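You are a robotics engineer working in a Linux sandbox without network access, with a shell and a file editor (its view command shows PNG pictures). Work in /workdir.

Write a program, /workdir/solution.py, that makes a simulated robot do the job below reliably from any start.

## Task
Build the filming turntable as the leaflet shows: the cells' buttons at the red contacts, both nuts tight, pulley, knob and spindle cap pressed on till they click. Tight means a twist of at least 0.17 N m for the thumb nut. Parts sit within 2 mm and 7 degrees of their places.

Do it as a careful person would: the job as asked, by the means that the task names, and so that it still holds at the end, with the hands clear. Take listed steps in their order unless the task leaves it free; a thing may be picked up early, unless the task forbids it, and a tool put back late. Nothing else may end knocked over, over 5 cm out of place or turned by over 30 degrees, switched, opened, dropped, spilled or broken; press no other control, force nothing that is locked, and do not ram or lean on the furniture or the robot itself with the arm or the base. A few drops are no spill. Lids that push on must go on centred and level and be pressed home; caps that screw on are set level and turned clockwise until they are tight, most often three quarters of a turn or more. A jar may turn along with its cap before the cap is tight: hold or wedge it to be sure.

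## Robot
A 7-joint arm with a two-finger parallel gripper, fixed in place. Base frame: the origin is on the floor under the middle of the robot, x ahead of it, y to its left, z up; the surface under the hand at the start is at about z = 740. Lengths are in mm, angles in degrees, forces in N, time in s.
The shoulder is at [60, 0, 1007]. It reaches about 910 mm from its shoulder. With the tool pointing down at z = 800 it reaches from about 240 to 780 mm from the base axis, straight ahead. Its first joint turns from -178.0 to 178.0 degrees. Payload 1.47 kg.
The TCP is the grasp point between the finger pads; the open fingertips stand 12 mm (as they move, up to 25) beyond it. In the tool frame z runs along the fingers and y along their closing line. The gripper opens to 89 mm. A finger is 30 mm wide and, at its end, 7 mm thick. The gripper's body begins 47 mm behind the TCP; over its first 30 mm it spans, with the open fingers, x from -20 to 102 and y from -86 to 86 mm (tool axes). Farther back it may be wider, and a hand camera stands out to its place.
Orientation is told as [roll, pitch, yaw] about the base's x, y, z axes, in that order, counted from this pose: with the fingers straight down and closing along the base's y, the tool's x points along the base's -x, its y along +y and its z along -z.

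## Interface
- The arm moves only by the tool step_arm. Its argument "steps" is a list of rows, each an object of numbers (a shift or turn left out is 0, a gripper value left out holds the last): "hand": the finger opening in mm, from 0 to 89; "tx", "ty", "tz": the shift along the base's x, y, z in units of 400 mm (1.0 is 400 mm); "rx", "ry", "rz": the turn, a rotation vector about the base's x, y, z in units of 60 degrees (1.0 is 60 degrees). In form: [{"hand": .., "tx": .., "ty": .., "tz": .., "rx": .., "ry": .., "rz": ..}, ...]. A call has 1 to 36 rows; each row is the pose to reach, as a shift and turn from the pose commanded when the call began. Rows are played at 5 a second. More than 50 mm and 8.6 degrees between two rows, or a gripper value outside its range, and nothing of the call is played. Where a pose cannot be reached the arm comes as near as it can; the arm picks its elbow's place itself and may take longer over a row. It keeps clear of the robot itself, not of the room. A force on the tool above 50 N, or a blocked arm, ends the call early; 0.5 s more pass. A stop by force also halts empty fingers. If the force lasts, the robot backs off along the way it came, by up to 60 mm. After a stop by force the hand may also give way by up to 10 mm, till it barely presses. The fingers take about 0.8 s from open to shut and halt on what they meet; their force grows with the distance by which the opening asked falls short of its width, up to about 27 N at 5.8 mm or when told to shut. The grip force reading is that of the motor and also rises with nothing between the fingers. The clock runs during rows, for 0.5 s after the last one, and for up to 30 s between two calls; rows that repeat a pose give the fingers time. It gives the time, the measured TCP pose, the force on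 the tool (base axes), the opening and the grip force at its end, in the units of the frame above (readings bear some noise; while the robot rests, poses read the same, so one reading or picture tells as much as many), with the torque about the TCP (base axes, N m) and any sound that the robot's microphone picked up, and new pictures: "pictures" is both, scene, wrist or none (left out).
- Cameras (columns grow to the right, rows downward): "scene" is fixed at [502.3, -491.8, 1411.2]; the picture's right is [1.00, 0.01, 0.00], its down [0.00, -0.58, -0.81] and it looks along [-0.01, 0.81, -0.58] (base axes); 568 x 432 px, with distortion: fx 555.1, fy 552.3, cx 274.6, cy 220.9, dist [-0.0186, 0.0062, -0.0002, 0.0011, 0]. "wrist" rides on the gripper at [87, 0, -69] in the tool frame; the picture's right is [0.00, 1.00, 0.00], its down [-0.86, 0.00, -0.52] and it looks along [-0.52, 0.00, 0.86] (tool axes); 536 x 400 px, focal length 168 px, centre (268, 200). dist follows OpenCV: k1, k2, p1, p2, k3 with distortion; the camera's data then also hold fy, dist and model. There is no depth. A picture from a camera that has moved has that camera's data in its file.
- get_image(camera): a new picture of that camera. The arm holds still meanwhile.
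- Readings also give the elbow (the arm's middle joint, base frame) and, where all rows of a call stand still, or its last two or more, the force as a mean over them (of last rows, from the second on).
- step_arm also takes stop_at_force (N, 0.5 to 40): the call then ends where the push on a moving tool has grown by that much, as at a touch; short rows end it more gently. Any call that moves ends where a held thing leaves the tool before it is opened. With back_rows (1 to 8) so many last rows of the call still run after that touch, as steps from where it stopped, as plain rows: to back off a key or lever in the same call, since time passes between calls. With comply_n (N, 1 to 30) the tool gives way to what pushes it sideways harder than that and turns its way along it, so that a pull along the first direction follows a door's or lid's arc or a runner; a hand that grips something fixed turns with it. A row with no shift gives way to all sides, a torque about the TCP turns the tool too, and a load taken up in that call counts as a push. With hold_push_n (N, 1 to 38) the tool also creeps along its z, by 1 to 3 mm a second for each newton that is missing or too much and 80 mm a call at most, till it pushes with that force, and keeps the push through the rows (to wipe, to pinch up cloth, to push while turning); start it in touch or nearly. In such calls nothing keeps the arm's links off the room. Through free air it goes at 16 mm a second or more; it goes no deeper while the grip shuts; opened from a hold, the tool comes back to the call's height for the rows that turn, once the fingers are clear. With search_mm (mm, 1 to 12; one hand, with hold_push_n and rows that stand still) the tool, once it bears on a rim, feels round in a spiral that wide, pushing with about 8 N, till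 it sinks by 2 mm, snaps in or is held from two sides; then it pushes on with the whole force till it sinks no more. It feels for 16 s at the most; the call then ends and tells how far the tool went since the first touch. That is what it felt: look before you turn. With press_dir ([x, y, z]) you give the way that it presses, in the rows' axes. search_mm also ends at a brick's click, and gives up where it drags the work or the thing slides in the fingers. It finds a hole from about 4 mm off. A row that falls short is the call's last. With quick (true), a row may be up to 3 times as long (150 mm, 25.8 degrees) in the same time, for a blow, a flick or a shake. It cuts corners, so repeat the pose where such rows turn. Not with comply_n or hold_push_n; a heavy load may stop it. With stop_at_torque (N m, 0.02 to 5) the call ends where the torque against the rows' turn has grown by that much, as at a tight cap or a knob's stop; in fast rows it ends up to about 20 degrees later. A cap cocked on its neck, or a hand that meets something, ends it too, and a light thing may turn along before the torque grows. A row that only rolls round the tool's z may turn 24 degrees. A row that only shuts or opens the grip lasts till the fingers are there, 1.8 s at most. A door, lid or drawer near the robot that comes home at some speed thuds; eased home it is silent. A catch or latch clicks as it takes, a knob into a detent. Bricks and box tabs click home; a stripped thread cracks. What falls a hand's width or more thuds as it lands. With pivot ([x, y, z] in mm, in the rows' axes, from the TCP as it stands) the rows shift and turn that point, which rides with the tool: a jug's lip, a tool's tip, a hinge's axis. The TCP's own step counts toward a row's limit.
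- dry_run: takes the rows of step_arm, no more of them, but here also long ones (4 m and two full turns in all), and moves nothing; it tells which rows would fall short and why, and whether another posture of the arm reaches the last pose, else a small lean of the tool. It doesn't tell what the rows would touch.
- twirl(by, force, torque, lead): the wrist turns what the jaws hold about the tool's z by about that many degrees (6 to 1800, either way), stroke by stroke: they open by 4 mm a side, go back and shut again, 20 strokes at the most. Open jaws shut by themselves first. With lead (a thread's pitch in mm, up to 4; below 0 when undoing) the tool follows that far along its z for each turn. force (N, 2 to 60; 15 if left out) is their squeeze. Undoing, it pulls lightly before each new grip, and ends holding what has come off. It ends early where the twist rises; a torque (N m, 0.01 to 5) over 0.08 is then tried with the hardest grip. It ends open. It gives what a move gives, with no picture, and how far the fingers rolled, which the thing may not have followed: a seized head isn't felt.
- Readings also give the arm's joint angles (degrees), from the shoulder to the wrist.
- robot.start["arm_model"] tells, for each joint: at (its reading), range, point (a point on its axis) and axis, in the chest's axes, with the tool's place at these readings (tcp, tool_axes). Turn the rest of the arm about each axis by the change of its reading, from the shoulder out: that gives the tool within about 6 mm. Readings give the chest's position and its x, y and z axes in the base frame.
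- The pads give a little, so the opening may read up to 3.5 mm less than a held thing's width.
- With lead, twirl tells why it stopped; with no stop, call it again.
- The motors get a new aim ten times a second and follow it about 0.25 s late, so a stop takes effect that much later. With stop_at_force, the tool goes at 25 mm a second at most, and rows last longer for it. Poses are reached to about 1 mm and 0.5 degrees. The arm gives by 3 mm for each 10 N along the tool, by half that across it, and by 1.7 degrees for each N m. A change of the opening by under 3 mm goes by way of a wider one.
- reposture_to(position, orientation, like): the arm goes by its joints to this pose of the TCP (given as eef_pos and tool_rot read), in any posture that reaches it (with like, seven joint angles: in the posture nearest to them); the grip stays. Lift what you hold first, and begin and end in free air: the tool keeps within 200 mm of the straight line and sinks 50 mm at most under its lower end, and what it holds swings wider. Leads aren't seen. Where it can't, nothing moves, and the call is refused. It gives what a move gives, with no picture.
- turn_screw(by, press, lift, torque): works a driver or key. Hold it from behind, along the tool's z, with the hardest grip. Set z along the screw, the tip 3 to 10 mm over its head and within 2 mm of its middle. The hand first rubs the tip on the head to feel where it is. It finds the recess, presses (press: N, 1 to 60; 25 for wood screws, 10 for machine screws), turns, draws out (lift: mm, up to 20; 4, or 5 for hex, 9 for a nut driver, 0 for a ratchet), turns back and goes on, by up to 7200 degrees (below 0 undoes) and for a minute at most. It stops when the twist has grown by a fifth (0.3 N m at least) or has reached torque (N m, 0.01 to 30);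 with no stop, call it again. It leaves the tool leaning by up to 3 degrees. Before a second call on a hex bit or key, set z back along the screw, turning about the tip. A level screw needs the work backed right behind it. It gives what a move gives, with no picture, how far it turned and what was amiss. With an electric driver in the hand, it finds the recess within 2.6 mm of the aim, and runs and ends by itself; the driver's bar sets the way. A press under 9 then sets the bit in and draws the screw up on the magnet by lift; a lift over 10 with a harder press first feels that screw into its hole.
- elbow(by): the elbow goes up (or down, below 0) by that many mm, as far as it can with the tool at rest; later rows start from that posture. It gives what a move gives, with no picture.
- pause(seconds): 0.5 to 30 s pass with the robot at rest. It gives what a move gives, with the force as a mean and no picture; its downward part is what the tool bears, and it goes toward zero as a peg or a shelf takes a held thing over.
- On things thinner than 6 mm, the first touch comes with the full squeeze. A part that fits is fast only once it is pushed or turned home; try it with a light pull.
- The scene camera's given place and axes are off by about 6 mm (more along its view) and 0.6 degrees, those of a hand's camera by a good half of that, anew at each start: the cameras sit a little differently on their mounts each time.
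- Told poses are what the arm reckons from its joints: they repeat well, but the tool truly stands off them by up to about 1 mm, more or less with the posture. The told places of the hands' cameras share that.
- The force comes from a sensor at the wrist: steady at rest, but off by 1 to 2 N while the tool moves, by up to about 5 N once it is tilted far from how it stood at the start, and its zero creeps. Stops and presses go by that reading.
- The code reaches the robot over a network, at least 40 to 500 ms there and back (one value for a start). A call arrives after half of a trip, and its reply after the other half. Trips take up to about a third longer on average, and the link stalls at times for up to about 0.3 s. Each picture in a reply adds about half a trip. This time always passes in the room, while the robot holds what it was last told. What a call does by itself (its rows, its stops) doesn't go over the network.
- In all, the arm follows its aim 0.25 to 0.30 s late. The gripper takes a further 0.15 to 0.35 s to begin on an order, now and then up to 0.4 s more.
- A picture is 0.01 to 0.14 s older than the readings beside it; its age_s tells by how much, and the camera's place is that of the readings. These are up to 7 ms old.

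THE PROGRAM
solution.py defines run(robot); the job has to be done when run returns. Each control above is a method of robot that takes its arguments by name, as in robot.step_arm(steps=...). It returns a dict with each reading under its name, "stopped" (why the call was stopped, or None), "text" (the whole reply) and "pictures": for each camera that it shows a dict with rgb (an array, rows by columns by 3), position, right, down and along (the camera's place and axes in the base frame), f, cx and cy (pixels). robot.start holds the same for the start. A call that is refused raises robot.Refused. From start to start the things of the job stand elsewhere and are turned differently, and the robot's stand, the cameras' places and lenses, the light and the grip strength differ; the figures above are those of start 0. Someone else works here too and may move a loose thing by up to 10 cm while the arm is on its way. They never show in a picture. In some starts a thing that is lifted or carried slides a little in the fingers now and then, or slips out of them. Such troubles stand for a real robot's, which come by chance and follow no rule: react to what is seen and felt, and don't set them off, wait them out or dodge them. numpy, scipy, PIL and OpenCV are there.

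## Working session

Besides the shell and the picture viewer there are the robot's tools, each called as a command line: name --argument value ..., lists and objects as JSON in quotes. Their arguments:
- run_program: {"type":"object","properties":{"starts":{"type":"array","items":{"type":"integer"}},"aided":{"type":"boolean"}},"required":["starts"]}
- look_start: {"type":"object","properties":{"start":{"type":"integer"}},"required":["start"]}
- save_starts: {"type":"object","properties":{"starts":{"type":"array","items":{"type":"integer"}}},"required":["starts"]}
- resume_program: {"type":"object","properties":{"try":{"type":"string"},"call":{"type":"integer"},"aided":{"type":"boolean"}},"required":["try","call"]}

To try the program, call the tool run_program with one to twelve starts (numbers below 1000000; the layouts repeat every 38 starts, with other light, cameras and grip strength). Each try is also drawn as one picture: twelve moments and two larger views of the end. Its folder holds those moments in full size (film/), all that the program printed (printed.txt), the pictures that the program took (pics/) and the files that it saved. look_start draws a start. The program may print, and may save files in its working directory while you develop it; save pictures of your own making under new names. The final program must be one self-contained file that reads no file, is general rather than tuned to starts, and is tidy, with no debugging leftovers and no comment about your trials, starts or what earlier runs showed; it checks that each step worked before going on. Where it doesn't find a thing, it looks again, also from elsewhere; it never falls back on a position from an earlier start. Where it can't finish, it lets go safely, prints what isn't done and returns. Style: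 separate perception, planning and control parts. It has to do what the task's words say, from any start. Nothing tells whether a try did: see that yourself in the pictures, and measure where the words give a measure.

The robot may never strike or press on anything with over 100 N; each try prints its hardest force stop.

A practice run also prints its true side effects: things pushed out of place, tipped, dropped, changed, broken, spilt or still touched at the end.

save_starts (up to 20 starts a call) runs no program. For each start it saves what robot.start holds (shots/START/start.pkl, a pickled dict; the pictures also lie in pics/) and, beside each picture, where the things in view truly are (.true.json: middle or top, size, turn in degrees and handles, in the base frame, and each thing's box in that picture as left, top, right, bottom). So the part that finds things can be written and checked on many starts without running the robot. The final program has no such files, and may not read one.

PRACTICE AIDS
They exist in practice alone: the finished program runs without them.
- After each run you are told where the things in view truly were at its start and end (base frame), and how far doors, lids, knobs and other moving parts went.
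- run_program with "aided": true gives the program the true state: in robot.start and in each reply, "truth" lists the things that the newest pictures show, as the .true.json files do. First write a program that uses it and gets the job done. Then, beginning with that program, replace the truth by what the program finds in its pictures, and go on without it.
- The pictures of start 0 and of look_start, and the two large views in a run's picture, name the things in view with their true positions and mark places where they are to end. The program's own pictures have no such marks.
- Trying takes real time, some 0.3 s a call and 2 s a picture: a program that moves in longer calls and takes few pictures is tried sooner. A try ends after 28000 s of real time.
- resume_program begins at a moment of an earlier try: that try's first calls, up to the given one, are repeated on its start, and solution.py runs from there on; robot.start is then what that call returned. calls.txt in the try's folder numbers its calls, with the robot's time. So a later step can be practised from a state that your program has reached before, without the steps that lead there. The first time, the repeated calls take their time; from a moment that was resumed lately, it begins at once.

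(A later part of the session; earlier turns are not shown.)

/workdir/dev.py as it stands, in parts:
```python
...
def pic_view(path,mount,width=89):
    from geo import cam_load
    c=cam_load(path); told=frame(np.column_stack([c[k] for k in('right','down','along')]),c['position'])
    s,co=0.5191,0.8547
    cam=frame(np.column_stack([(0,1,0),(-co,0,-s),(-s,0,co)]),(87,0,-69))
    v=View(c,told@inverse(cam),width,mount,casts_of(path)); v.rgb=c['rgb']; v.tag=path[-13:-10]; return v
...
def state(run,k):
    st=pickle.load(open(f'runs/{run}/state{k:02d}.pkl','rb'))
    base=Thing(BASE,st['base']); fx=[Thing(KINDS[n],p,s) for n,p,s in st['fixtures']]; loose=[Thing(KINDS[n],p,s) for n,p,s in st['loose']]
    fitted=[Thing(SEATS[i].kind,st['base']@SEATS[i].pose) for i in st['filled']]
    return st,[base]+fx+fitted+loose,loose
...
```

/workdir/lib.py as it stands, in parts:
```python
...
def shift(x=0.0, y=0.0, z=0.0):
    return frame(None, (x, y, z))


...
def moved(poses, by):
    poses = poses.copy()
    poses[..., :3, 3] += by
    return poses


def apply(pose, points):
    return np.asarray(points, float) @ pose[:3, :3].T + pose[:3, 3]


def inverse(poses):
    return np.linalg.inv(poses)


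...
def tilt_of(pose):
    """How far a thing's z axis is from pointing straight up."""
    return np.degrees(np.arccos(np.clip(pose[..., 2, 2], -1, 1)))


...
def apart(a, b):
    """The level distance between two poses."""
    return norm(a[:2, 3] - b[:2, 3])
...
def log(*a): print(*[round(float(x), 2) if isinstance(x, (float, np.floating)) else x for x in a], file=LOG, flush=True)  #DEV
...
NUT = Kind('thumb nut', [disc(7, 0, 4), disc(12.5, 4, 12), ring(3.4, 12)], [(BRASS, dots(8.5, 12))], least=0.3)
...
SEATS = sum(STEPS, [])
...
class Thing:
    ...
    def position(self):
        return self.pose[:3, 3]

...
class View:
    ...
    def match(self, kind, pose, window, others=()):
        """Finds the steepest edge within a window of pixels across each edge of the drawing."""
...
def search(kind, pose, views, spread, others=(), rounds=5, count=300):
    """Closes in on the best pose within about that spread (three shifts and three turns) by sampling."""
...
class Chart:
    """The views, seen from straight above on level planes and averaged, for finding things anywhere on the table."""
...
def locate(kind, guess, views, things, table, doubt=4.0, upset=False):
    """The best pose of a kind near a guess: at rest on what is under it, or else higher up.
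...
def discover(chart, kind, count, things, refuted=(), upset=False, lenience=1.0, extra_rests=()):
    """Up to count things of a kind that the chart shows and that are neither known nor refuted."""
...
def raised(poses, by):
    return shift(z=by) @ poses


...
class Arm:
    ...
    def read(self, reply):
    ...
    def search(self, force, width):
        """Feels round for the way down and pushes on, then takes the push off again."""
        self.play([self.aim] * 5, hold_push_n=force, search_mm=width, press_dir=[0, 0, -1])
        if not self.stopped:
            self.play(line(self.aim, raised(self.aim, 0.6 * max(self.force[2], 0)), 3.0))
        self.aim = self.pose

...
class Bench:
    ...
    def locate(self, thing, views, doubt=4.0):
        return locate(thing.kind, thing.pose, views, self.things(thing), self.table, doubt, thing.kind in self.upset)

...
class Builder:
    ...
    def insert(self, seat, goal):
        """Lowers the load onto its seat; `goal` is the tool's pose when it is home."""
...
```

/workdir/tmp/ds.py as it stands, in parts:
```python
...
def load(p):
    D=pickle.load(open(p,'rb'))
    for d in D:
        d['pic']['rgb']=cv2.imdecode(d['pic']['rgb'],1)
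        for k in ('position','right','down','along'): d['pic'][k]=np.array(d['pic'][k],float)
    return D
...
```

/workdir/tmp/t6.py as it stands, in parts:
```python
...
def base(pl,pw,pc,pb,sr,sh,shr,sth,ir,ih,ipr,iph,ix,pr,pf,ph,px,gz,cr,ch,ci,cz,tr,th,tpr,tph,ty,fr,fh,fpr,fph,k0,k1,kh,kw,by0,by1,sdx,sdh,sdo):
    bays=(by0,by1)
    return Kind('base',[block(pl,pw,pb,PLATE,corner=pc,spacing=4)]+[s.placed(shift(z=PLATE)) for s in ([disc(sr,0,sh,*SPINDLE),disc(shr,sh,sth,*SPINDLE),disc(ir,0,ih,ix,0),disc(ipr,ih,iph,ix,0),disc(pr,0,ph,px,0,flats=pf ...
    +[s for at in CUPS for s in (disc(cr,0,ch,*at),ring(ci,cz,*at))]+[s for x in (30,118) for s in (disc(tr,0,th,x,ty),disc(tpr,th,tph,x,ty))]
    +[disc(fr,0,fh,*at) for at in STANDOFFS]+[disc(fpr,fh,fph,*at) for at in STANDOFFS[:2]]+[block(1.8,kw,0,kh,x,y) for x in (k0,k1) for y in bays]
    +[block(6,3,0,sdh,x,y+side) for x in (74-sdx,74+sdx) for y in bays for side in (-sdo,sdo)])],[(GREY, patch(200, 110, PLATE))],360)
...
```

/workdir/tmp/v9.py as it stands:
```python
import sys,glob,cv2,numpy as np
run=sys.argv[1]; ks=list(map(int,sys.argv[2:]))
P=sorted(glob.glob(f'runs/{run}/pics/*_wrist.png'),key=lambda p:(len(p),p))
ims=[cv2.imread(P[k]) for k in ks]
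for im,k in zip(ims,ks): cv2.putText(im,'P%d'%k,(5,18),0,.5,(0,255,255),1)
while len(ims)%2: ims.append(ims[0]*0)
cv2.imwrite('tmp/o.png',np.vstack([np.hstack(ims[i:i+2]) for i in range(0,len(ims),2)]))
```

View /workdir/runs/034_start7413/film.png

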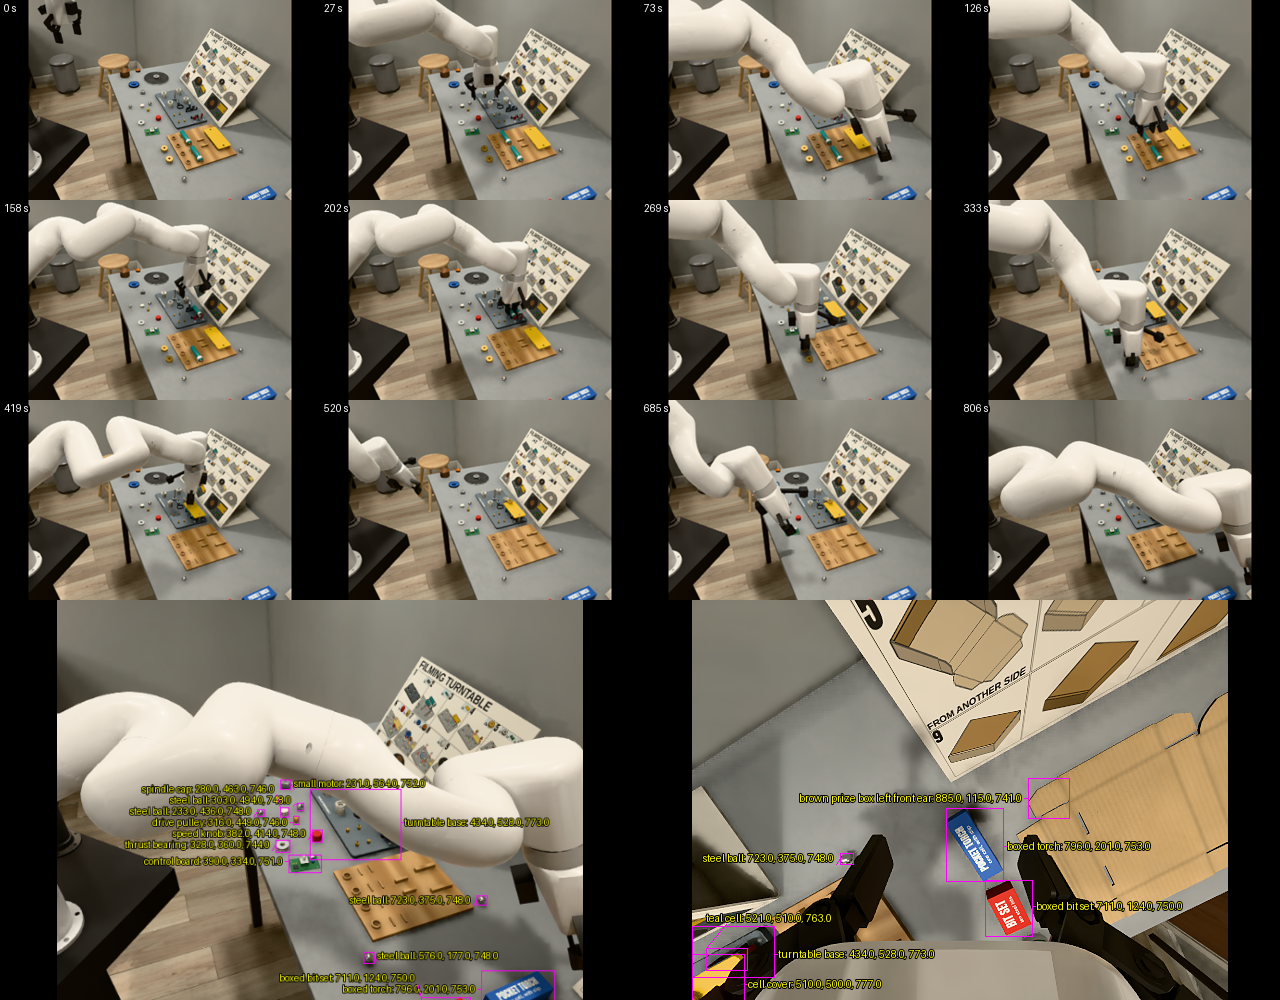

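```bash
cd /workdir && python tmp/v9.py 034_start7413 41 43 44 45 47 49; sed -n 72,84p runs/034_start7413/calls.txt
```

```text
72 264.1 s step_arm
73 267.4 s step_arm
74 269.4 s step_arm
75 272.8 s step_arm
76 274.4 s step_arm
77 276.4 s step_arm
78 280.2 s step_arm
79 282.1 s step_arm
80 284.7 s step_arm
81 288.1 s step_arm
82 290.6 s step_arm
83 300.2 s step_arm
84 302.7 s step_arm
```

View /workdir/tmp/o.png

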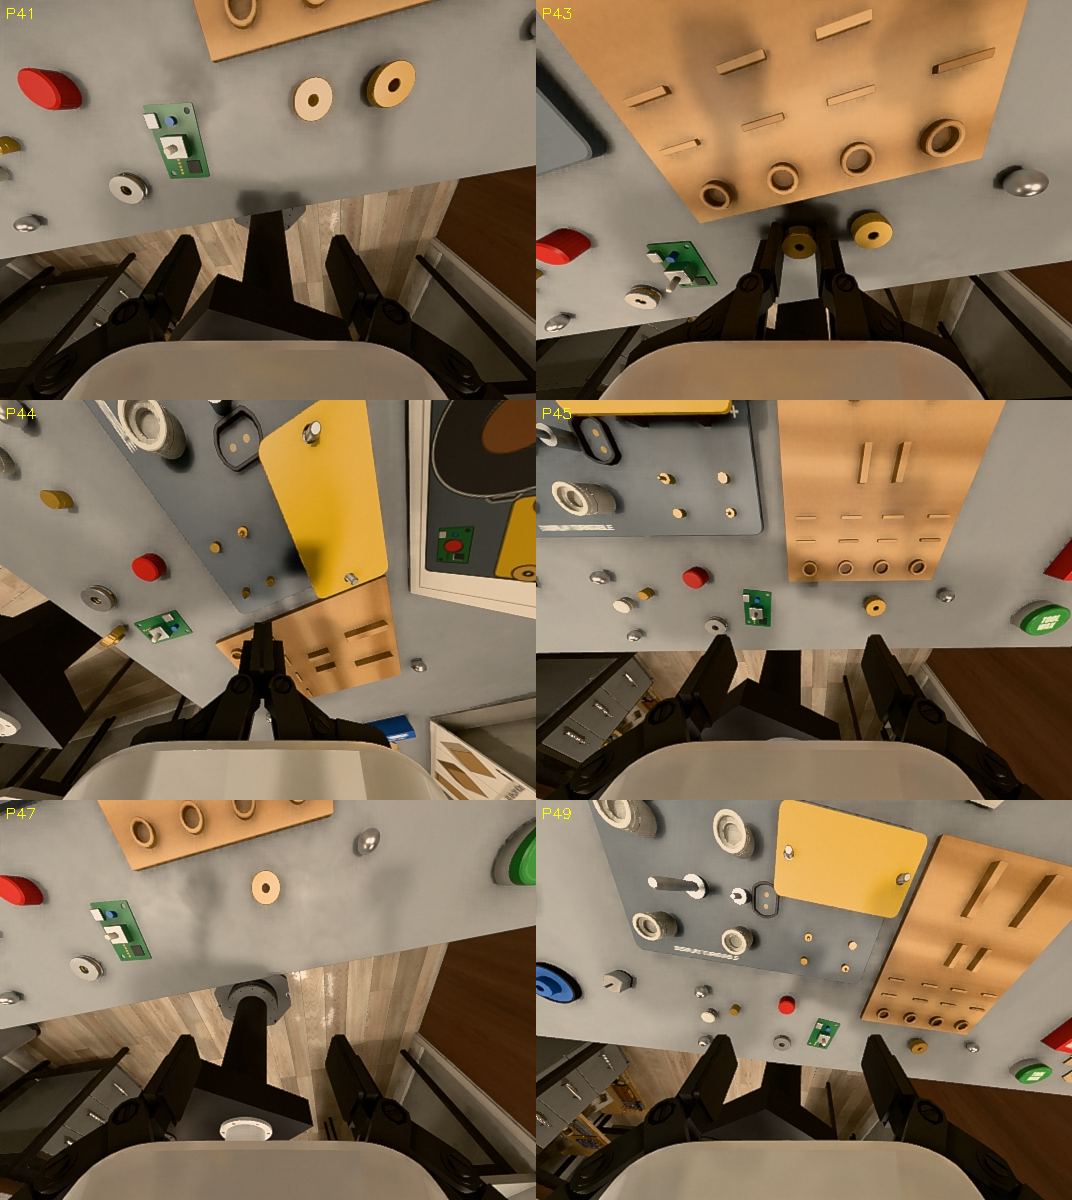

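```bash
cd /workdir && cat > tmp/st1.py <<'E'
import glob,re,collections,numpy as np
res=collections.defaultdict(list); ex=collections.defaultdict(list)
for f in sorted(glob.glob('runs/0[123]*/log.txt')):
    run=f.split('/')[1]
    if int(run[:3])<17: continue
    L=open(f).read().splitlines(); seen=[]; kind=None
    for i,l in enumerate(L):
        m=re.match(r'== (.*?) [\d.]+ call',l)
        if m: kind=m[1]
        m=re.match(r'  seen (.*?) \[(.*?)\] \[.*?\] (\S+) (\S+)',l)
        if m: seen.append((m[1],np.array(m[2].split(),float),float(m[3]),float(m[4])))
        if l.startswith('  last look'):
            pos=re.search(r'P\d+ \[(.*?)\]',L[i-1])
            if not pos: continue
            p=np.array(pos[1].split(),float)
            c=min(seen[-8:],key=lambda s:np.hypot(*(s[1]-p)[:2]),default=None)
            if not c: continue
            nxt=' '.join(L[i:i+10]); ok='gripped' in nxt and 'trouble' not in nxt
            res[c[0]].append((c[2],c[3],ok,run,round(c[1][2])))
        m=re.match(r'  examined .* score (\S+) nominal (\S+)',l)
        if m: ex[kind].append(float(m[1]))
for k,v in res.items():
    good=sorted(x for x in v if x[2]); bad=sorted(x for x in v if not x[2])
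    print(k,len(good),'good lowest',[(x[0],x[1]) for x in good[:7]],'\n     bad',[(x[0],x[1],x[3],x[4]) for x in bad])
for k,v in ex.items(): print(k,len(v),sorted(v)[:8],np.median(v))
E
python tmp/st1.py
```

```text
cell 115 good lowest [(0.36, 0.0), (0.36, 0.0), (0.37, 0.0), (0.38, 0.0), (0.53, 0.0), (0.64, 0.0), (0.71, 0.0)] 
     bad [(0.77, 0.0, '023_start146', 748), (0.79, 0.0, '017_start9', 748), (0.79, 0.0, '023_start125', 748), (0.83, 0.0, '023_start117', 747)]
cover 56 good lowest [(0.17, 0.0), (0.72, 0.0), (0.74, 0.0), (0.75, 0.0), (0.77, 0.0), (0.79, 0.0), (0.8, 0.0)] 
     bad [(0.95, 0.0, '021_start97', 757)]
thumb nut 123 good lowest [(0.39, 0.0), (0.4, 0.0), (0.4, 0.0), (0.43, 0.0), (0.45, 0.0), (0.48, 0.0), (0.49, 0.0)] 
     bad [(0.25, 90.0, '023_start134', 754), (0.29, 95.0, '023_start134', 760), (0.56, 0.0, '017_start30', 740), (0.77, 0.0, '031_start196', 741), (0.83, 0.0, '023_start150', 740), (0.84, 0.0, '031_start193', 740), (0.93, 0.0, '017_start21', 740)]
thrust bearing 49 good lowest [(0.75, 0.0), (0.75, 0.0), (0.77, 0.0), (0.78, 0.0), (0.8, 0.0), (0.81, 0.0), (0.81, 0.0)] 
     bad [(0.74, 0.0, '027_start159', 741), (0.9, 0.0, '020_start50', 740)]
control board 74 good lowest [(0.62, 0.0), (0.65, 17.0), (0.68, 0.0), (0.68, 0.0), (0.7, 0.0), (0.7, 0.0), (0.73, 0.0)] 
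     bad [(0.75, 23.0, '023_start125', 747), (0.76, 0.0, '031_start212', 741), (0.79, 0.0, '023_start148', 740), (0.79, 0.0, '023_start148', 740), (0.8, 0.0, '031_start196', 749), (0.81, 0.0, '023_start148', 740)]
motor 71 good lowest [(0.26, 0.0), (0.44, 0.0), (0.47, 0.0), (0.47, 0.0), (0.5, 0.0), (0.54, 0.0), (0.55, 0.0)] 
     bad [(0.39, 163.0, '027_start158', 775), (0.41, 0.0, '017_start0', 740), (0.54, 0.0, '021_start97', 740)]
idler wheel 52 good lowest [(0.68, 90.0), (0.73, 0.0), (0.78, 0.0), (0.79, 0.0), (0.82, 0.0), (0.83, 0.0), (0.84, 0.0)] 
     bad [(0.86, 0.0, '031_start204', 740), (0.88, 0.0, '021_start97', 740)]
knob 51 good lowest [(0.78, 90.0), (0.82, 0.0), (0.84, 0.0), (0.87, 0.0), (0.89, 0.0), (0.89, 0.0), (0.9, 0.0)] 
     bad []
pulley 53 good lowest [(0.46, 0.0), (0.5, 0.0), (0.51, 0.0), (0.59, 0.0), (0.59, 0.0), (0.66, 90.0), (0.68, 0.0)] 
     bad [(0.76, 0.0, '031_start226', 741), (0.86, 0.0, '023_start125', 740), (0.87, 0.0, '027_start180', 740)]
drive wheel 48 good lowest [(0.91, 0.0), (0.91, 0.0), (0.91, 0.0), (0.91, 0.0), (0.91, 0.0), (0.91, 0.0), (0.91, 0.0)] 
     bad [(0.92, 0.0, '023_start114', 740), (0.92, 0.0, '027_start154', 740), (0.93, 0.0, '023_start114', 740)]
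ball 196 good lowest [(0.2, 0.0), (0.21, 0.0), (0.24, 0.0), (0.27, 0.0), (0.3, 0.0), (0.32, 0.0), (0.34, 0.0)] 
     bad [(0.2, 0.0, '027_start158', 740), (0.32, 0.0, '031_start207', 740), (0.4, 0.0, '027_start169', 740), (0.4, 0.0, '027_start169', 740), (0.4, 0.0, '027_start169', 740), (0.4, 0.0, '027_start169', 740), (0.4, 0.0, '031_start207', 740), (0.48, 0.0, '027_start169', 740), (0.48, 0.0, '027_start169', 740)]
platter 45 good lowest [(0.73, 0.0), (0.75, 0.0), (0.75, 0.0), (0.76, 0.0), (0.77, 0.0), (0.77, 0.0), (0.78, 0.0)] 
     bad [(0.81, 0.0, '031_start200', 740)]
spindle cap 49 good lowest [(0.72, 90.0), (0.74, 90.0), (0.76, 0.0), (0.77, 0.0), (0.82, 0.0), (0.82, 0.0), (0.83, 0.0)] 
     bad []
riser 48 good lowest [(0.66, 0.0), (0.79, 0.0), (0.8, 0.0), (0.81, 0.0), (0.83, 0.0), (0.83, 0.0), (0.83, 0.0)] 
     bad [(0.85, 0.0, '031_start210', 740), (0.86, 0.0, '020_start52', 741), (0.86, 0.0, '021_start85', 740)]
None 43 [0.17, 0.33, 0.51, 0.51, 0.54, 0.6, 0.6, 0.64] 0.75
cell 102 [0.71, 0.73, 0.73, 0.73, 0.73, 0.74, 0.74, 0.75] 0.79
cover 52 [0.18, 0.26, 0.69, 0.72, 0.82, 0.86, 0.86, 0.87] 0.93
thumb nut 99 [0.32, 0.36, 0.39, 0.41, 0.47, 0.48, 0.49, 0.5] 0.71
thrust bearing 48 [0.71, 0.79, 0.8, 0.8, 0.81, 0.81, 0.82, 0.83] 0.86
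control board 47 [0.71, 0.72, 0.72, 0.73, 0.73, 0.75, 0.75, 0.76] 0.79
motor 55 [0.39, 0.5, 0.51, 0.52, 0.53, 0.56, 0.57, 0.6] 0.64
knob 47 [0.61, 0.73, 0.8, 0.82, 0.83, 0.84, 0.84, 0.84] 0.89
pulley 46 [0.3, 0.38, 0.38, 0.4, 0.49, 0.51, 0.56, 0.58] 0.655
drive wheel 46 [0.84, 0.84, 0.84, 0.85, 0.85, 0.85, 0.85, 0.85] 0.87
idler wheel 46 [0.46, 0.53, 0.56, 0.61, 0.65, 0.65, 0.66, 0.66] 0.72
ball 187 [-0.07, -0.05, -0.04, -0.02, -0.01, 0.28, 0.34, 0.35] 0.58
platter 43 [0.78, 0.79, 0.79, 0.79, 0.79, 0.79, 0.8, 0.8] 0.84
spindle cap 43 [0.64, 0.64, 0.68, 0.73, 0.75, 0.76, 0.77, 0.77] 0.82
riser 43 [0.51, 0.53, 0.63, 0.69, 0.69, 0.7, 0.7, 0.71] 0.81
```

```bash
cd /workdir && cat tmp/c1.py | head -40; cat tmp/restore.py; ls runs/035_start48210/*.pkl runs/035_start7413/*.pkl; python - <<'E'
import glob,json
P=sorted(glob.glob('runs/034_start7413/pics/*_wrist.json'),key=lambda p:(len(p),p))
for k,p in enumerate(P):
    d=json.load(open(p))
    if 58<=k: print(k,[round(x) for x in d['position']],end=' | ')
E
```

```text
import sys,re; sys.path.insert(0,'.')
from dev import *
def run_views(run,mount,upto=None):
    paths=sorted(glob.glob(f'runs/{run}/pics/*_wrist.png'),key=lambda p:(len(p),p)); W={}
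    for l in open(f'runs/{run}/log.txt'):
        m=re.match(r'\s+[\d.]+ P(\d+) .* w ([\d.]+)',l)
        if m: W[int(m[1])]=float(m[2])
    return {k:pic_view(p,mount,W.get(k,89)) for k,p in enumerate(paths[:upto])}
if __name__=='__main__':
  for run,upto in (('017_start0',36),('017_start21',30),('017_start8',30)):
    st,things,loose=state(run,0); V=run_views(run,st['mount'].copy(),upto); base=st['base']
    print(run,mvals(st['mount']))
    for k,v in V.items():
        if v.shows(apply(base,BASE.edges[::10,0])).mean()<.45 or norm(v.pose[:3,3]-base[:3,3])>260: continue
        p=fit(BASE,search(BASE,base,[v],(3,3,2,0,0,1),rounds=4),[v],(3,3,3,0,0,1))
        q=fit(BASE,p,[v],(3,3,3,1,1,1))
        print(k,stance(v.tool).round(0),'d',p[:3,3]-base[:3,3],round(turn_between(base,p)[2],2),'| 6dof',q[:3,3]-base[:3,3],turn_between(base,q),round(assess(BASE,base,[v]).score,2),round(assess(BASE,q,[v]).score,2))
KINDS={k.name:k for k in list(KIT)+[BASE,TRAY,LEAFLET,*BYSTANDERS]}
def restore(robot):
    if 'wrist' not in (robot.start.get('pictures') or {}):
        robot.start=dict(robot.start); robot.start['pictures']=robot.get_image(camera='wrist')['pictures']
    b=Builder(robot); n=b.bench
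    b.arm.mount[:]=ST['mount']; n.table=ST['table']; n.base=Thing(BASE,ST['base'])
    n.fixtures=[Thing(KINDS[k],p,s) for k,p,s in ST['fixtures']]; n.loose=[Thing(KINDS[k],p,s) for k,p,s in ST['loose']]
    n.filled=[SEATS[k] for k in ST['filled']]
    n.ground=ST.get('ground',NO_LOAD)
    return b
runs/035_start48210/state00.pkl
runs/035_start48210/state01.pkl
runs/035_start48210/state02.pkl
runs/035_start48210/state03.pkl
runs/035_start48210/state04.pkl
runs/035_start7413/state00.pkl
runs/035_start7413/state01.pkl
runs/035_start7413/state02.pkl
runs/035_start7413/state03.pkl
runs/035_start7413/state04.pkl
58 [60, 692, 928] | 59 [-38, 554, 928] | 60 [60, 434, 928] | 61 [209, 367, 928] | 62 [330, 244, 928] | 63 [478, 177, 928] | 64 [599, 54, 928] | 65 [757, 139, 928] | 66 [838, 289, 928] | 67 [636, 262, 928] | 68 [717, 411, 928] | 69 [496, 359, 928] | 70 [583, 481, 927] | 71 [369, 437, 927] | 72 [437, 585, 928] | 73 [230, 536, 928] | 74 [282, 695, 927] | 75 [146, 816, 927] | 76 [913, 187, 906] | 77 [897, 252, 906] | 78 [894, 182, 894] | 79 [877, 246, 893] | 80 [467, 503, 941] | 81 [397, 552, 940] | 82 [898, 180, 911] | 83 [881, 246, 910] | 84 [890, 180, 899] | 85 [874, 246, 899] | 86 [893, 207, 913] | 87 [467, 503, 941] | 88 [398, 552, 941] | 89 [891, 180, 901] | 90 [875, 246, 901] | 91 [891, 180, 901] | 92 [874, 246, 901] | 93 [895, 210, 916] | 94 [467, 502, 941] | 95 [398, 552, 941] | 96 [54, 563, 974] | 97 [188, 468, 973] | 98 [322, 372, 973] | 99 [457, 277, 973] | 100 [592, 183, 973] | 101 [753, 288, 973] | 102 [613, 386, 973] | 103 [475, 484, 973] | 104 [320, 594, 974] | 105 [165, 704, 973] | 106 [891, 181, 899] | 107 [874, 246, 900] | 108 [893, 181, 895] | 109 [875, 246, 896] | 110 [894, 211, 917] | 111 [467, 503, 940] | 112 [397, 552, 940] | 113 [892, 181, 899] |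 114 [874, 247, 900] | 115 [892, 181, 897] | 116 [875, 247, 897] | 117 [894, 210, 916] | 118 [466, 503, 941] | 119 [397, 551, 941] | 120 [892, 182, 902] | 121 [875, 248, 903] | 122 [892, 183, 903] | 123 [875, 248, 903] | 
```

```bash
cd /workdir && cat dev.py | head -70; grep -h "^  seen" runs/0*/log.txt | awk '$NF>30' | sed 's/\[[^]]*\]//g' | sort | awk '{printf "%s; ", $0}' | sed 's/  seen //g; s/  */ /g'
```

```text
from lib import *
import pickle,time,cv2
from tmp.ds import load,SETS
from tmp.crop import grid
np.set_printoptions(precision=2,suppress=True,linewidth=160)
def views_of(path):
    D=load(path); mount=np.eye(4); V=[]
    for d in D:
        v=View(d['pic'],d['pose'],d['width'],mount); v.rgb=d['pic']['rgb']; v.tag=d['tag']; V.append(v)
    return V
def zoom(view,at,half,n=300,things=(),gain=1.0):
    eye=view.pose[:3,3]; at=np.array(at,float); z=at-eye; d=norm(z); z=z/d
    up=-view.pose[:3,1]; x=unit(np.cross(z,up)); y=np.cross(z,x)
    g=(np.arange(n)+.5)/n*2*half-half; u,v=np.meshgrid(g,g)
    m=view.project(at+u[...,None]*x+v[...,None]*y).astype(np.float32)
    im=cv2.remap(np.ascontiguousarray(view.rgb[:,:,::-1]),m,None,cv2.INTER_LANCZOS4)
    if gain!=1: im=cv2.convertScaleAbs(im,alpha=gain)
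    for t in things:
        P=apply(t.pose,view.outline(t.kind,t.pose)[0]); q=P-eye; q=q*(d/(q@z))[:,None]
        for a,b in zip((q@x+half)/2/half*n-.5,(q@y+half)/2/half*n-.5): cv2.circle(im,(int(a*16),int(b*16)),12,(255,0,255),-1,cv2.LINE_AA,4)
    return im
def mvals(m): return np.concatenate([m[:3,3],turn_between(np.eye(4),m)])
NAMES={'small motor':MOTOR,'idler wheel':IDLER,'thrust bearing':BEARING,'drive wheel':DRIVE,'steel ball':BALL,'cell cover':COVER,'control board':BOARD,'turntable platter':PLATTER,'walnut riser':RISER,'drive pulley':PULLEY,'teal cell':CELL,'turntable base':BASE}
def calibrated(s):
    V=views_of(SETS[s]); m,b=pickle.load(open('tmp/cal.pkl','rb'))[s]; V[0].mount[:]=m
    return V,b
def close6():
    V=views_of('runs/009_start6/data.pkl'); b=calibrate(upright(378,449,740,-46),V[:5]); return V,b
import glob,json
_C={}
def casts_of(path):
    import os
    dn=os.path.dirname(path)
    if dn not in _C:
        _C[dn]=[]
        for p in sorted(glob.glob(dn+'/*_wrist.png'),key=lambda p:(len(p),p))[1:8]: tones_of(cv2.imread(p)[...,::-1],_C[dn])
    return list(_C[dn])
def pic_view(path,mount,width=89):
    from geo import cam_load
    c=cam_load(path); told=frame(np.column_stack([c[k] for k in('right','down','along')]),c['position'])
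    s,co=0.5191,0.8547
    cam=frame(np.column_stack([(0,1,0),(-co,0,-s),(-s,0,co)]),(87,0,-69))
    v=View(c,told@inverse(cam),width,mount,casts_of(path)); v.rgb=c['rgb']; v.tag=path[-13:-10]; return v
def close24():
    m=nudge(np.eye(4),[0.3,2.7,4.0,0,0.17,-0.3]); return {int(p[-13:-10]):pic_view(p,m) for p in sorted(glob.glob('runs/005_start24/pics/*wrist.png'))}
KINDS={k.name:k for k in list(KIT)+[BASE,TRAY,LEAFLET,*BYSTANDERS]}
def inv(s): return [Thing(KINDS[n],p,sc) for n,p,sc in pickle.load(open(f'tmp/inv{s}.pkl','rb'))]
def state(run,k):
    st=pickle.load(open(f'runs/{run}/state{k:02d}.pkl','rb'))
    base=Thing(BASE,st['base']); fx=[Thing(KINDS[n],p,s) for n,p,s in st['fixtures']]; loose=[Thing(KINDS[n],p,s) for n,p,s in st['loose']]
    fitted=[Thing(SEATS[i].kind,st['base']@SEATS[i].pose) for i in st['filled']]
    return st,[base]+fx+fitted+loose,loose
def pics_between(run,t0,t1):
    out=[]
    for p in sorted(glob.glob(f'runs/{run}/pics/*_wrist.json')):
        j=json.load(open(p)); out.append((int(p[-14:-11]),j.get('time')))
    return out
control board 0.68 32; control board 0.74 33; idler wheel 0.68 90; idler wheel 0.7 90; knob 0.78 90; knob 0.8 90; motor 0.1 180; motor 0.14 180; motor 0.19 180; motor 0.21 180; motor 0.25 180; motor 0.25 180; motor 0.28 173; motor 0.28 180; motor 0.36 164; motor 0.37 180; motor 0.39 163; motor 0.61 90; motor 0.61 90; motor 0.63 90; motor 0.65 90; pulley 0.66 90; pulley 0.68 90; pulley 0.69 180; pulley 0.69 90; pulley 0.72 180; pulley 0.72 90; riser 0.06 86; riser 0.83 180; riser 0.84 180; riser 0.88 90; riser 0.89 90; riser 0.91 90; riser 0.91 90; riser 0.93 90; riser 0.94 90; riser 0.94 90; riser 0.94 90; riser 0.94 90; riser 0.94 90; riser 0.94 90; riser 0.95 90; spindle cap 0.72 90; spindle cap 0.74 90; spindle cap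 0.79 90; spindle cap 0.82 90; spindle cap 0.84 180; spindle cap 0.86 180; thumb nut 0.02 90; thumb nut 0.02 90; thumb nut 0.02 90; thumb nut 0.02 90; thumb nut 0.03 90; thumb nut 0.03 90; thumb nut 0.03 90; thumb nut 0.04 90; thumb nut 0.04 90; thumb nut 0.05 90; thumb nut 0.05 90; thumb nut 0.05 90; thumb nut 0.06 90; thumb nut 0.08 103; thumb nut 0.08 90; thumb nut 0.09 90; thumb nut 0.09 90; thumb nut 0.09 90; thumb nut 0.09 90; thumb nut 0.09 90; thumb nut 0.1 90; thumb nut 0.11 90; thumb nut 0.11 90; thumb nut 0.11 90; thumb nut 0.11 90; thumb nut 0.12 90; thumb nut 0.12 90; thumb nut 0.12 90; thumb nut 0.12 90; thumb nut 0.14 90; thumb nut 0.15 90; thumb nut 0.16 100; thumb nut 0.16 90; thumb nut 0.16 90; thumb nut 0.16 90; thumb nut 0.16 90; thumb nut 0.16 90; thumb nut 0.17 108; thumb nut 0.17 112; thumb nut 0.18 90; thumb nut 0.18 90; thumb nut 0.18 90; thumb nut 0.19 118; thumb nut 0.19 90; thumb nut 0.19 90; thumb nut 0.19 90; thumb nut 0.2 90; thumb nut 0.2 96; thumb nut 0.21 90; thumb nut 0.22 90; thumb nut 0.22 90; thumb nut 0.23 180; thumb nut 0.23 70; thumb nut 0.23 90; thumb nut 0.23 90; thumb nut 0.23 90; thumb nut 0.23 90; thumb nut 0.23 92; thumb nut 0.24 77; thumb nut 0.24 90; thumb nut 0.25 115; thumb nut 0.25 90; thumb nut 0.25 99; thumb nut 0.26 90; thumb nut 0.27 75; thumb nut 0.28 76; thumb nut 0.29 95; thumb nut 0.29 96; thumb nut 0.31 57; thumb nut 0.79 90; thumb nut 0.81 94; thumb nut 0.83 90; thumb nut 0.83 95; 
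```

```bash
cd /workdir && cat > tmp/t1.py <<'E'
import sys; sys.path.insert(0,'.')
from dev import *
def pv(run,ks,mount):
    P=sorted(glob.glob(f'runs/{run}/pics/*_wrist.png'),key=lambda p:(len(p),p)); return [pic_view(P[k],mount) for k in ks]
def show(t,base): return (t.position.round(1),apply(inverse(base),t.position).round(1),round(t.score,2),round(tilt_of(t.pose)))
st,things,loose=state('035_start48210',4); T=st['table']; m=st['mount']; base=st['base']
things=[t for t in things if not(t.kind is NUT and t in loose)]
for ks,place in (((77,78),(614,428)),):
    V=pv('034_start48210',ks,m); ch=Chart(V,T,np.array([*place,T]),180)
    print('round',[show(t,base) for t in discover(ch,NUT,1,things,upset=True,extra_rests=(9.0,))])
V=pv('034_start48210',(131,132),m)
home=base@SEATS[3].pose if apart(base@SEATS[3].pose,shift(614,428,0))<5 else base@SEATS[4].pose
for g in (raised(home,6),raised(home,0),moved(home,np.array([5,5,-10.])),moved(home,np.array([8,0,-30.]))):
    print('locate',show(locate(NUT,g,V,things,T,6.0,True),base))
V=pv('034_start48210',(83,84),m)
for z in (0,20,40,50): print('false',show(locate(NUT,shift(640,210,T+z),V,things,T,6.0,True),base))
E
export OMP_NUM_THREADS=1 OPENBLAS_NUM_THREADS=1; python tmp/t1.py
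```

```text
round [(array([683.3, 258. , 760.3]), array([205. , -22.4,  20.5]), np.float64(0.32), 90)]
locate (array([612.4, 426.1, 785.1]), array([30.8, 31.8, 45.3]), np.float64(0.86), 0)
locate (array([612.4, 426.1, 785.1]), array([30.8, 31.8, 45.3]), np.float64(0.86), 0)
locate (array([612.4, 426. , 785.1]), array([30.9, 31.8, 45.3]), np.float64(0.85), 0)
locate (array([622.7, 425.8, 775.8]), array([37.8, 39.6, 36. ]), np.float64(0.47), 46)
false (array([640.1, 209.6, 752.3]), array([214.2, -86.7,  12.5]), np.float64(0.35), 90)
false (array([640.1, 209.6, 752.3]), array([214.2, -86.7,  12.5]), np.float64(0.35), 90)
false (array([640.1, 209.6, 752.3]), array([214.2, -86.7,  12.5]), np.float64(0.35), 90)
false (array([640.1, 209.6, 752.3]), array([214.2, -86.7,  12.5]), np.float64(0.35), 90)
```

```bash
cd /workdir && awk '/== thumb/{p=1} p' runs/035_start7413/log.txt | cut -c1-190 | grep -E "stroke|depth|pull|==|TRUTH|first touch|examined"; grep -h -A3 "depth" runs/035_start7413/log.txt | sed -n 30,45p | cut -c1-260
```

```text
== thumb nut 250.7 call 70
  depth [-0.29  0.29  7.8 ] []
  depth [0.06 0.65 2.  ] []
  strokes 0 75 20.0
  stroke 0.0 0.0 75.1 0.01 [-0.1 -0.3  2.2] 
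  pull [ 2.3  3.  -3.7] 0.6
  stroke 75.1 -0.1 75.2 -0.02 [ 0.8 -1.2 -0.1] 
  stroke 150.4 0.1 75.2 0.02 [ 0.9  1.1 -0.1] 
  stroke 225.5 -0.2 75.0 -0.02 [ 0.3  0.  -0.1] 
  stroke 300.7 -0.2 75.2 0.02 [-0.5 -2.9  0. ] 
  stroke 376.1 -0.1 74.9 -0.01 [ 0.8  1.1 -0.1] 
  stroke 451.1 -0.2 75.2 0.02 [ 0.7 -2.1  0.1] 
  stroke 526.5 0.0 75.1 0.01 [1.5 1.6 0. ] 
  stroke 601.6 -0.2 74.9 0.0 [-0.1  0.3  0.3] 
  stroke 676.7 -0.1 74.9 0.02 [0.3 0.2 0. ] 
  stroke 751.7 -0.1 74.9 0.0 [-0.4  0.4  0.1] 
  stroke 826.7 -0.1 75.2 0.02 [0.8 1.  0. ] 
  stroke 902.0 -0.2 75.1 0.01 [-0.4 -2.3  0.5] 
  stroke 977.3 -0.1 75.0 0.01 [-0.8 -2.   0.9] 
  stroke 1052.4 -0.2 75.4 0.03 [ 0.2 -2.2  1. ] 
  stroke 1128.0 0.1 75.2 0.02 [-0.7 -1.8  3.2] 
  stroke 1203.1 -0.4 75.0 0.02 [ 0.1 -0.4  2.2] 
  stroke 1278.5 -0.4 75.0 0.03 [-0.3  0.   3.2] 
  stroke 1353.9 -0.1 75.2 0.04 [-0.6 -2.   3.5] 
  stroke 1429.2 -0.2 75.0 0.04 [-1.2 -2.4  5.3] 
  stroke 1504.4 -0.4 75.0 0.09 [-0.7 -2.2  5.2] 
  stroke 1579.8 -0.4 74.7 0.06 [-1.1 -1.8  5.6] 
  stroke 1654.9 -0.3 74.9 0.07 [-0.6 -1.3  4.6] 
  stroke 1730.1 -0.2 74.8 0.07 [-1.5 -2.4  5.6] 
  stroke 1805.1 -0.4 74.2 0.05 [-1.5 -1.2  6.1] 
  stroke 1879.7 -0.2 74.5 0.04 [-1.1 -0.5  6. ] 
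  stroke 1954.4 -0.2 74.5 0.08 [-1.5 -1.9  7. ] 
  stroke 2029.1 -0.6 74.3 0.06 [-1.4 -1.2  6.1] 
  stroke 2104.0 -0.3 74.4 0.07 [-0.7 -0.5  6.3] 
  stroke 2178.7 -0.2 34.1 0.04 [0.8 0.9 2.5] stopped in row 4: the torque grew by the
  stroke 2213.0 23.2 75.1 0.06 [-2.1 -2.1  6.4] 
  stroke 2264.9 22.9 74.7 0.05 [0.1 1.4 5.1] 
  stroke 2316.7 23.0 28.0 0.03 [0.4 1.5 1.1] stopped in row 5: the torque grew by the
  examined [-0.23  0.03  0.2 ] -0.0 score 0.61 nominal 0.62
== thumb nut 496.1 call 152
  depth [0.19 0.63 5.5 ] []
  strokes -15 75 20.0
  stroke 0.0 0.0 74.9 -0.01 [ 0.2  0.2 -0.2] 
  pull [ 1.8  1.9 -4.6] 0.6
  stroke 74.9 -15.0 74.9 -0.02 [-0.5 -0.3  0. ] 
  stroke 164.8 -15.1 75.0 -0.02 [0.  0.2 0.1] 
  stroke 254.9 -15.1 75.3 -0.02 [-0.1  0.6  0. ] 
  stroke 345.3 -15.1 75.1 0.0 [1.2 0.3 1. ] 
  stroke 435.5 -15.1 75.1 0.02 [ 0.6 -0.3  0. ] 
  stroke 525.7 -15.0 75.2 -0.02 [0.  0.6 0. ] 
  stroke 615.9 -14.9 75.0 -0.01 [0.  0.3 0.2] 
  stroke 705.8 -15.1 75.0 -0.02 [0.4 0.6 0. ] 
  stroke 795.9 -15.0 75.1 0.01 [0.1 0.3 0. ] 
  stroke 886.0 -15.2 75.1 0.02 [ 0.  -0.1  0.2] 
  stroke 976.3 -14.9 75.3 -0.01 [ 0.   0.  -0.2] 
  stroke 1066.5 -14.9 75.3 0.03 [-0.1  1.4  0.3] 
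  stroke 1156.7 -15.0 75.3 0.03 [0.6 2.3 0.1] 
  stroke 1247.0 -14.9 75.0 -0.01 [0.4 0.4 0.2] 
  stroke 1336.9 -15.1 75.0 -0.02 [0.3 0.3 0.1] 
  stroke 1427.0 -15.1 75.0 0.02 [-0.5  0.   0.2] 
  stroke 1517.1 -15.1 75.2 0.01 [-0.2 -0.2  1.2] 
  stroke 1607.4 -15.1 75.0 0.0 [ 0.8  0.7 -1.7] 
  stroke 1697.5 -15.0 75.2 0.01 [0.1 0.  2.9] 
  stroke 1787.7 -15.1 75.4 -0.02 [ 0.3 -2.4  0.3] 
  stroke 1878.2 -15.0 75.0 0.0 [0.2 0.2 0.3] 
  stroke 1968.2 -14.9 74.9 0.02 [ 0.3 -0.8  0.1] 
  stroke 2058.0 -14.9 75.1 -0.03 [ 0.1 -0.9  0.2] 
  stroke 2148.0 -15.0 5.4 -0.05 [-0.5 -0.5  0.6] stopped in row 4: the torque grew by the
  stroke 2168.4 5.4 56.8 0.19 [0.2 0.3 0.2] 
  stroke 2219.8 23.0 26.1 -0.02 [-0.7 -0.2  0.3] stopped in row 3: the torque grew by the
  stroke 2222.9 22.9 23.9 -0.07 [-0.4 -0.1  0.2] stopped in row 3: the torque grew by the
  examined [ 0.21 -0.23 -0.13] 0.0 score 0.66 nominal 0.64
--
  depth [0.19 0.63 5.5 ] []
  strokes -15 75 20.0
     527.2  [541.7 469.7 811.2] w 24.4 27.7 F [ 0.2  0.2 -0.2] T [ 0.01 -0.05 -0.01] J -11.6 61.9 
  stroke 0.0 0.0 74.9 -0.01 [ 0.2  0.2 -0.2] 
```

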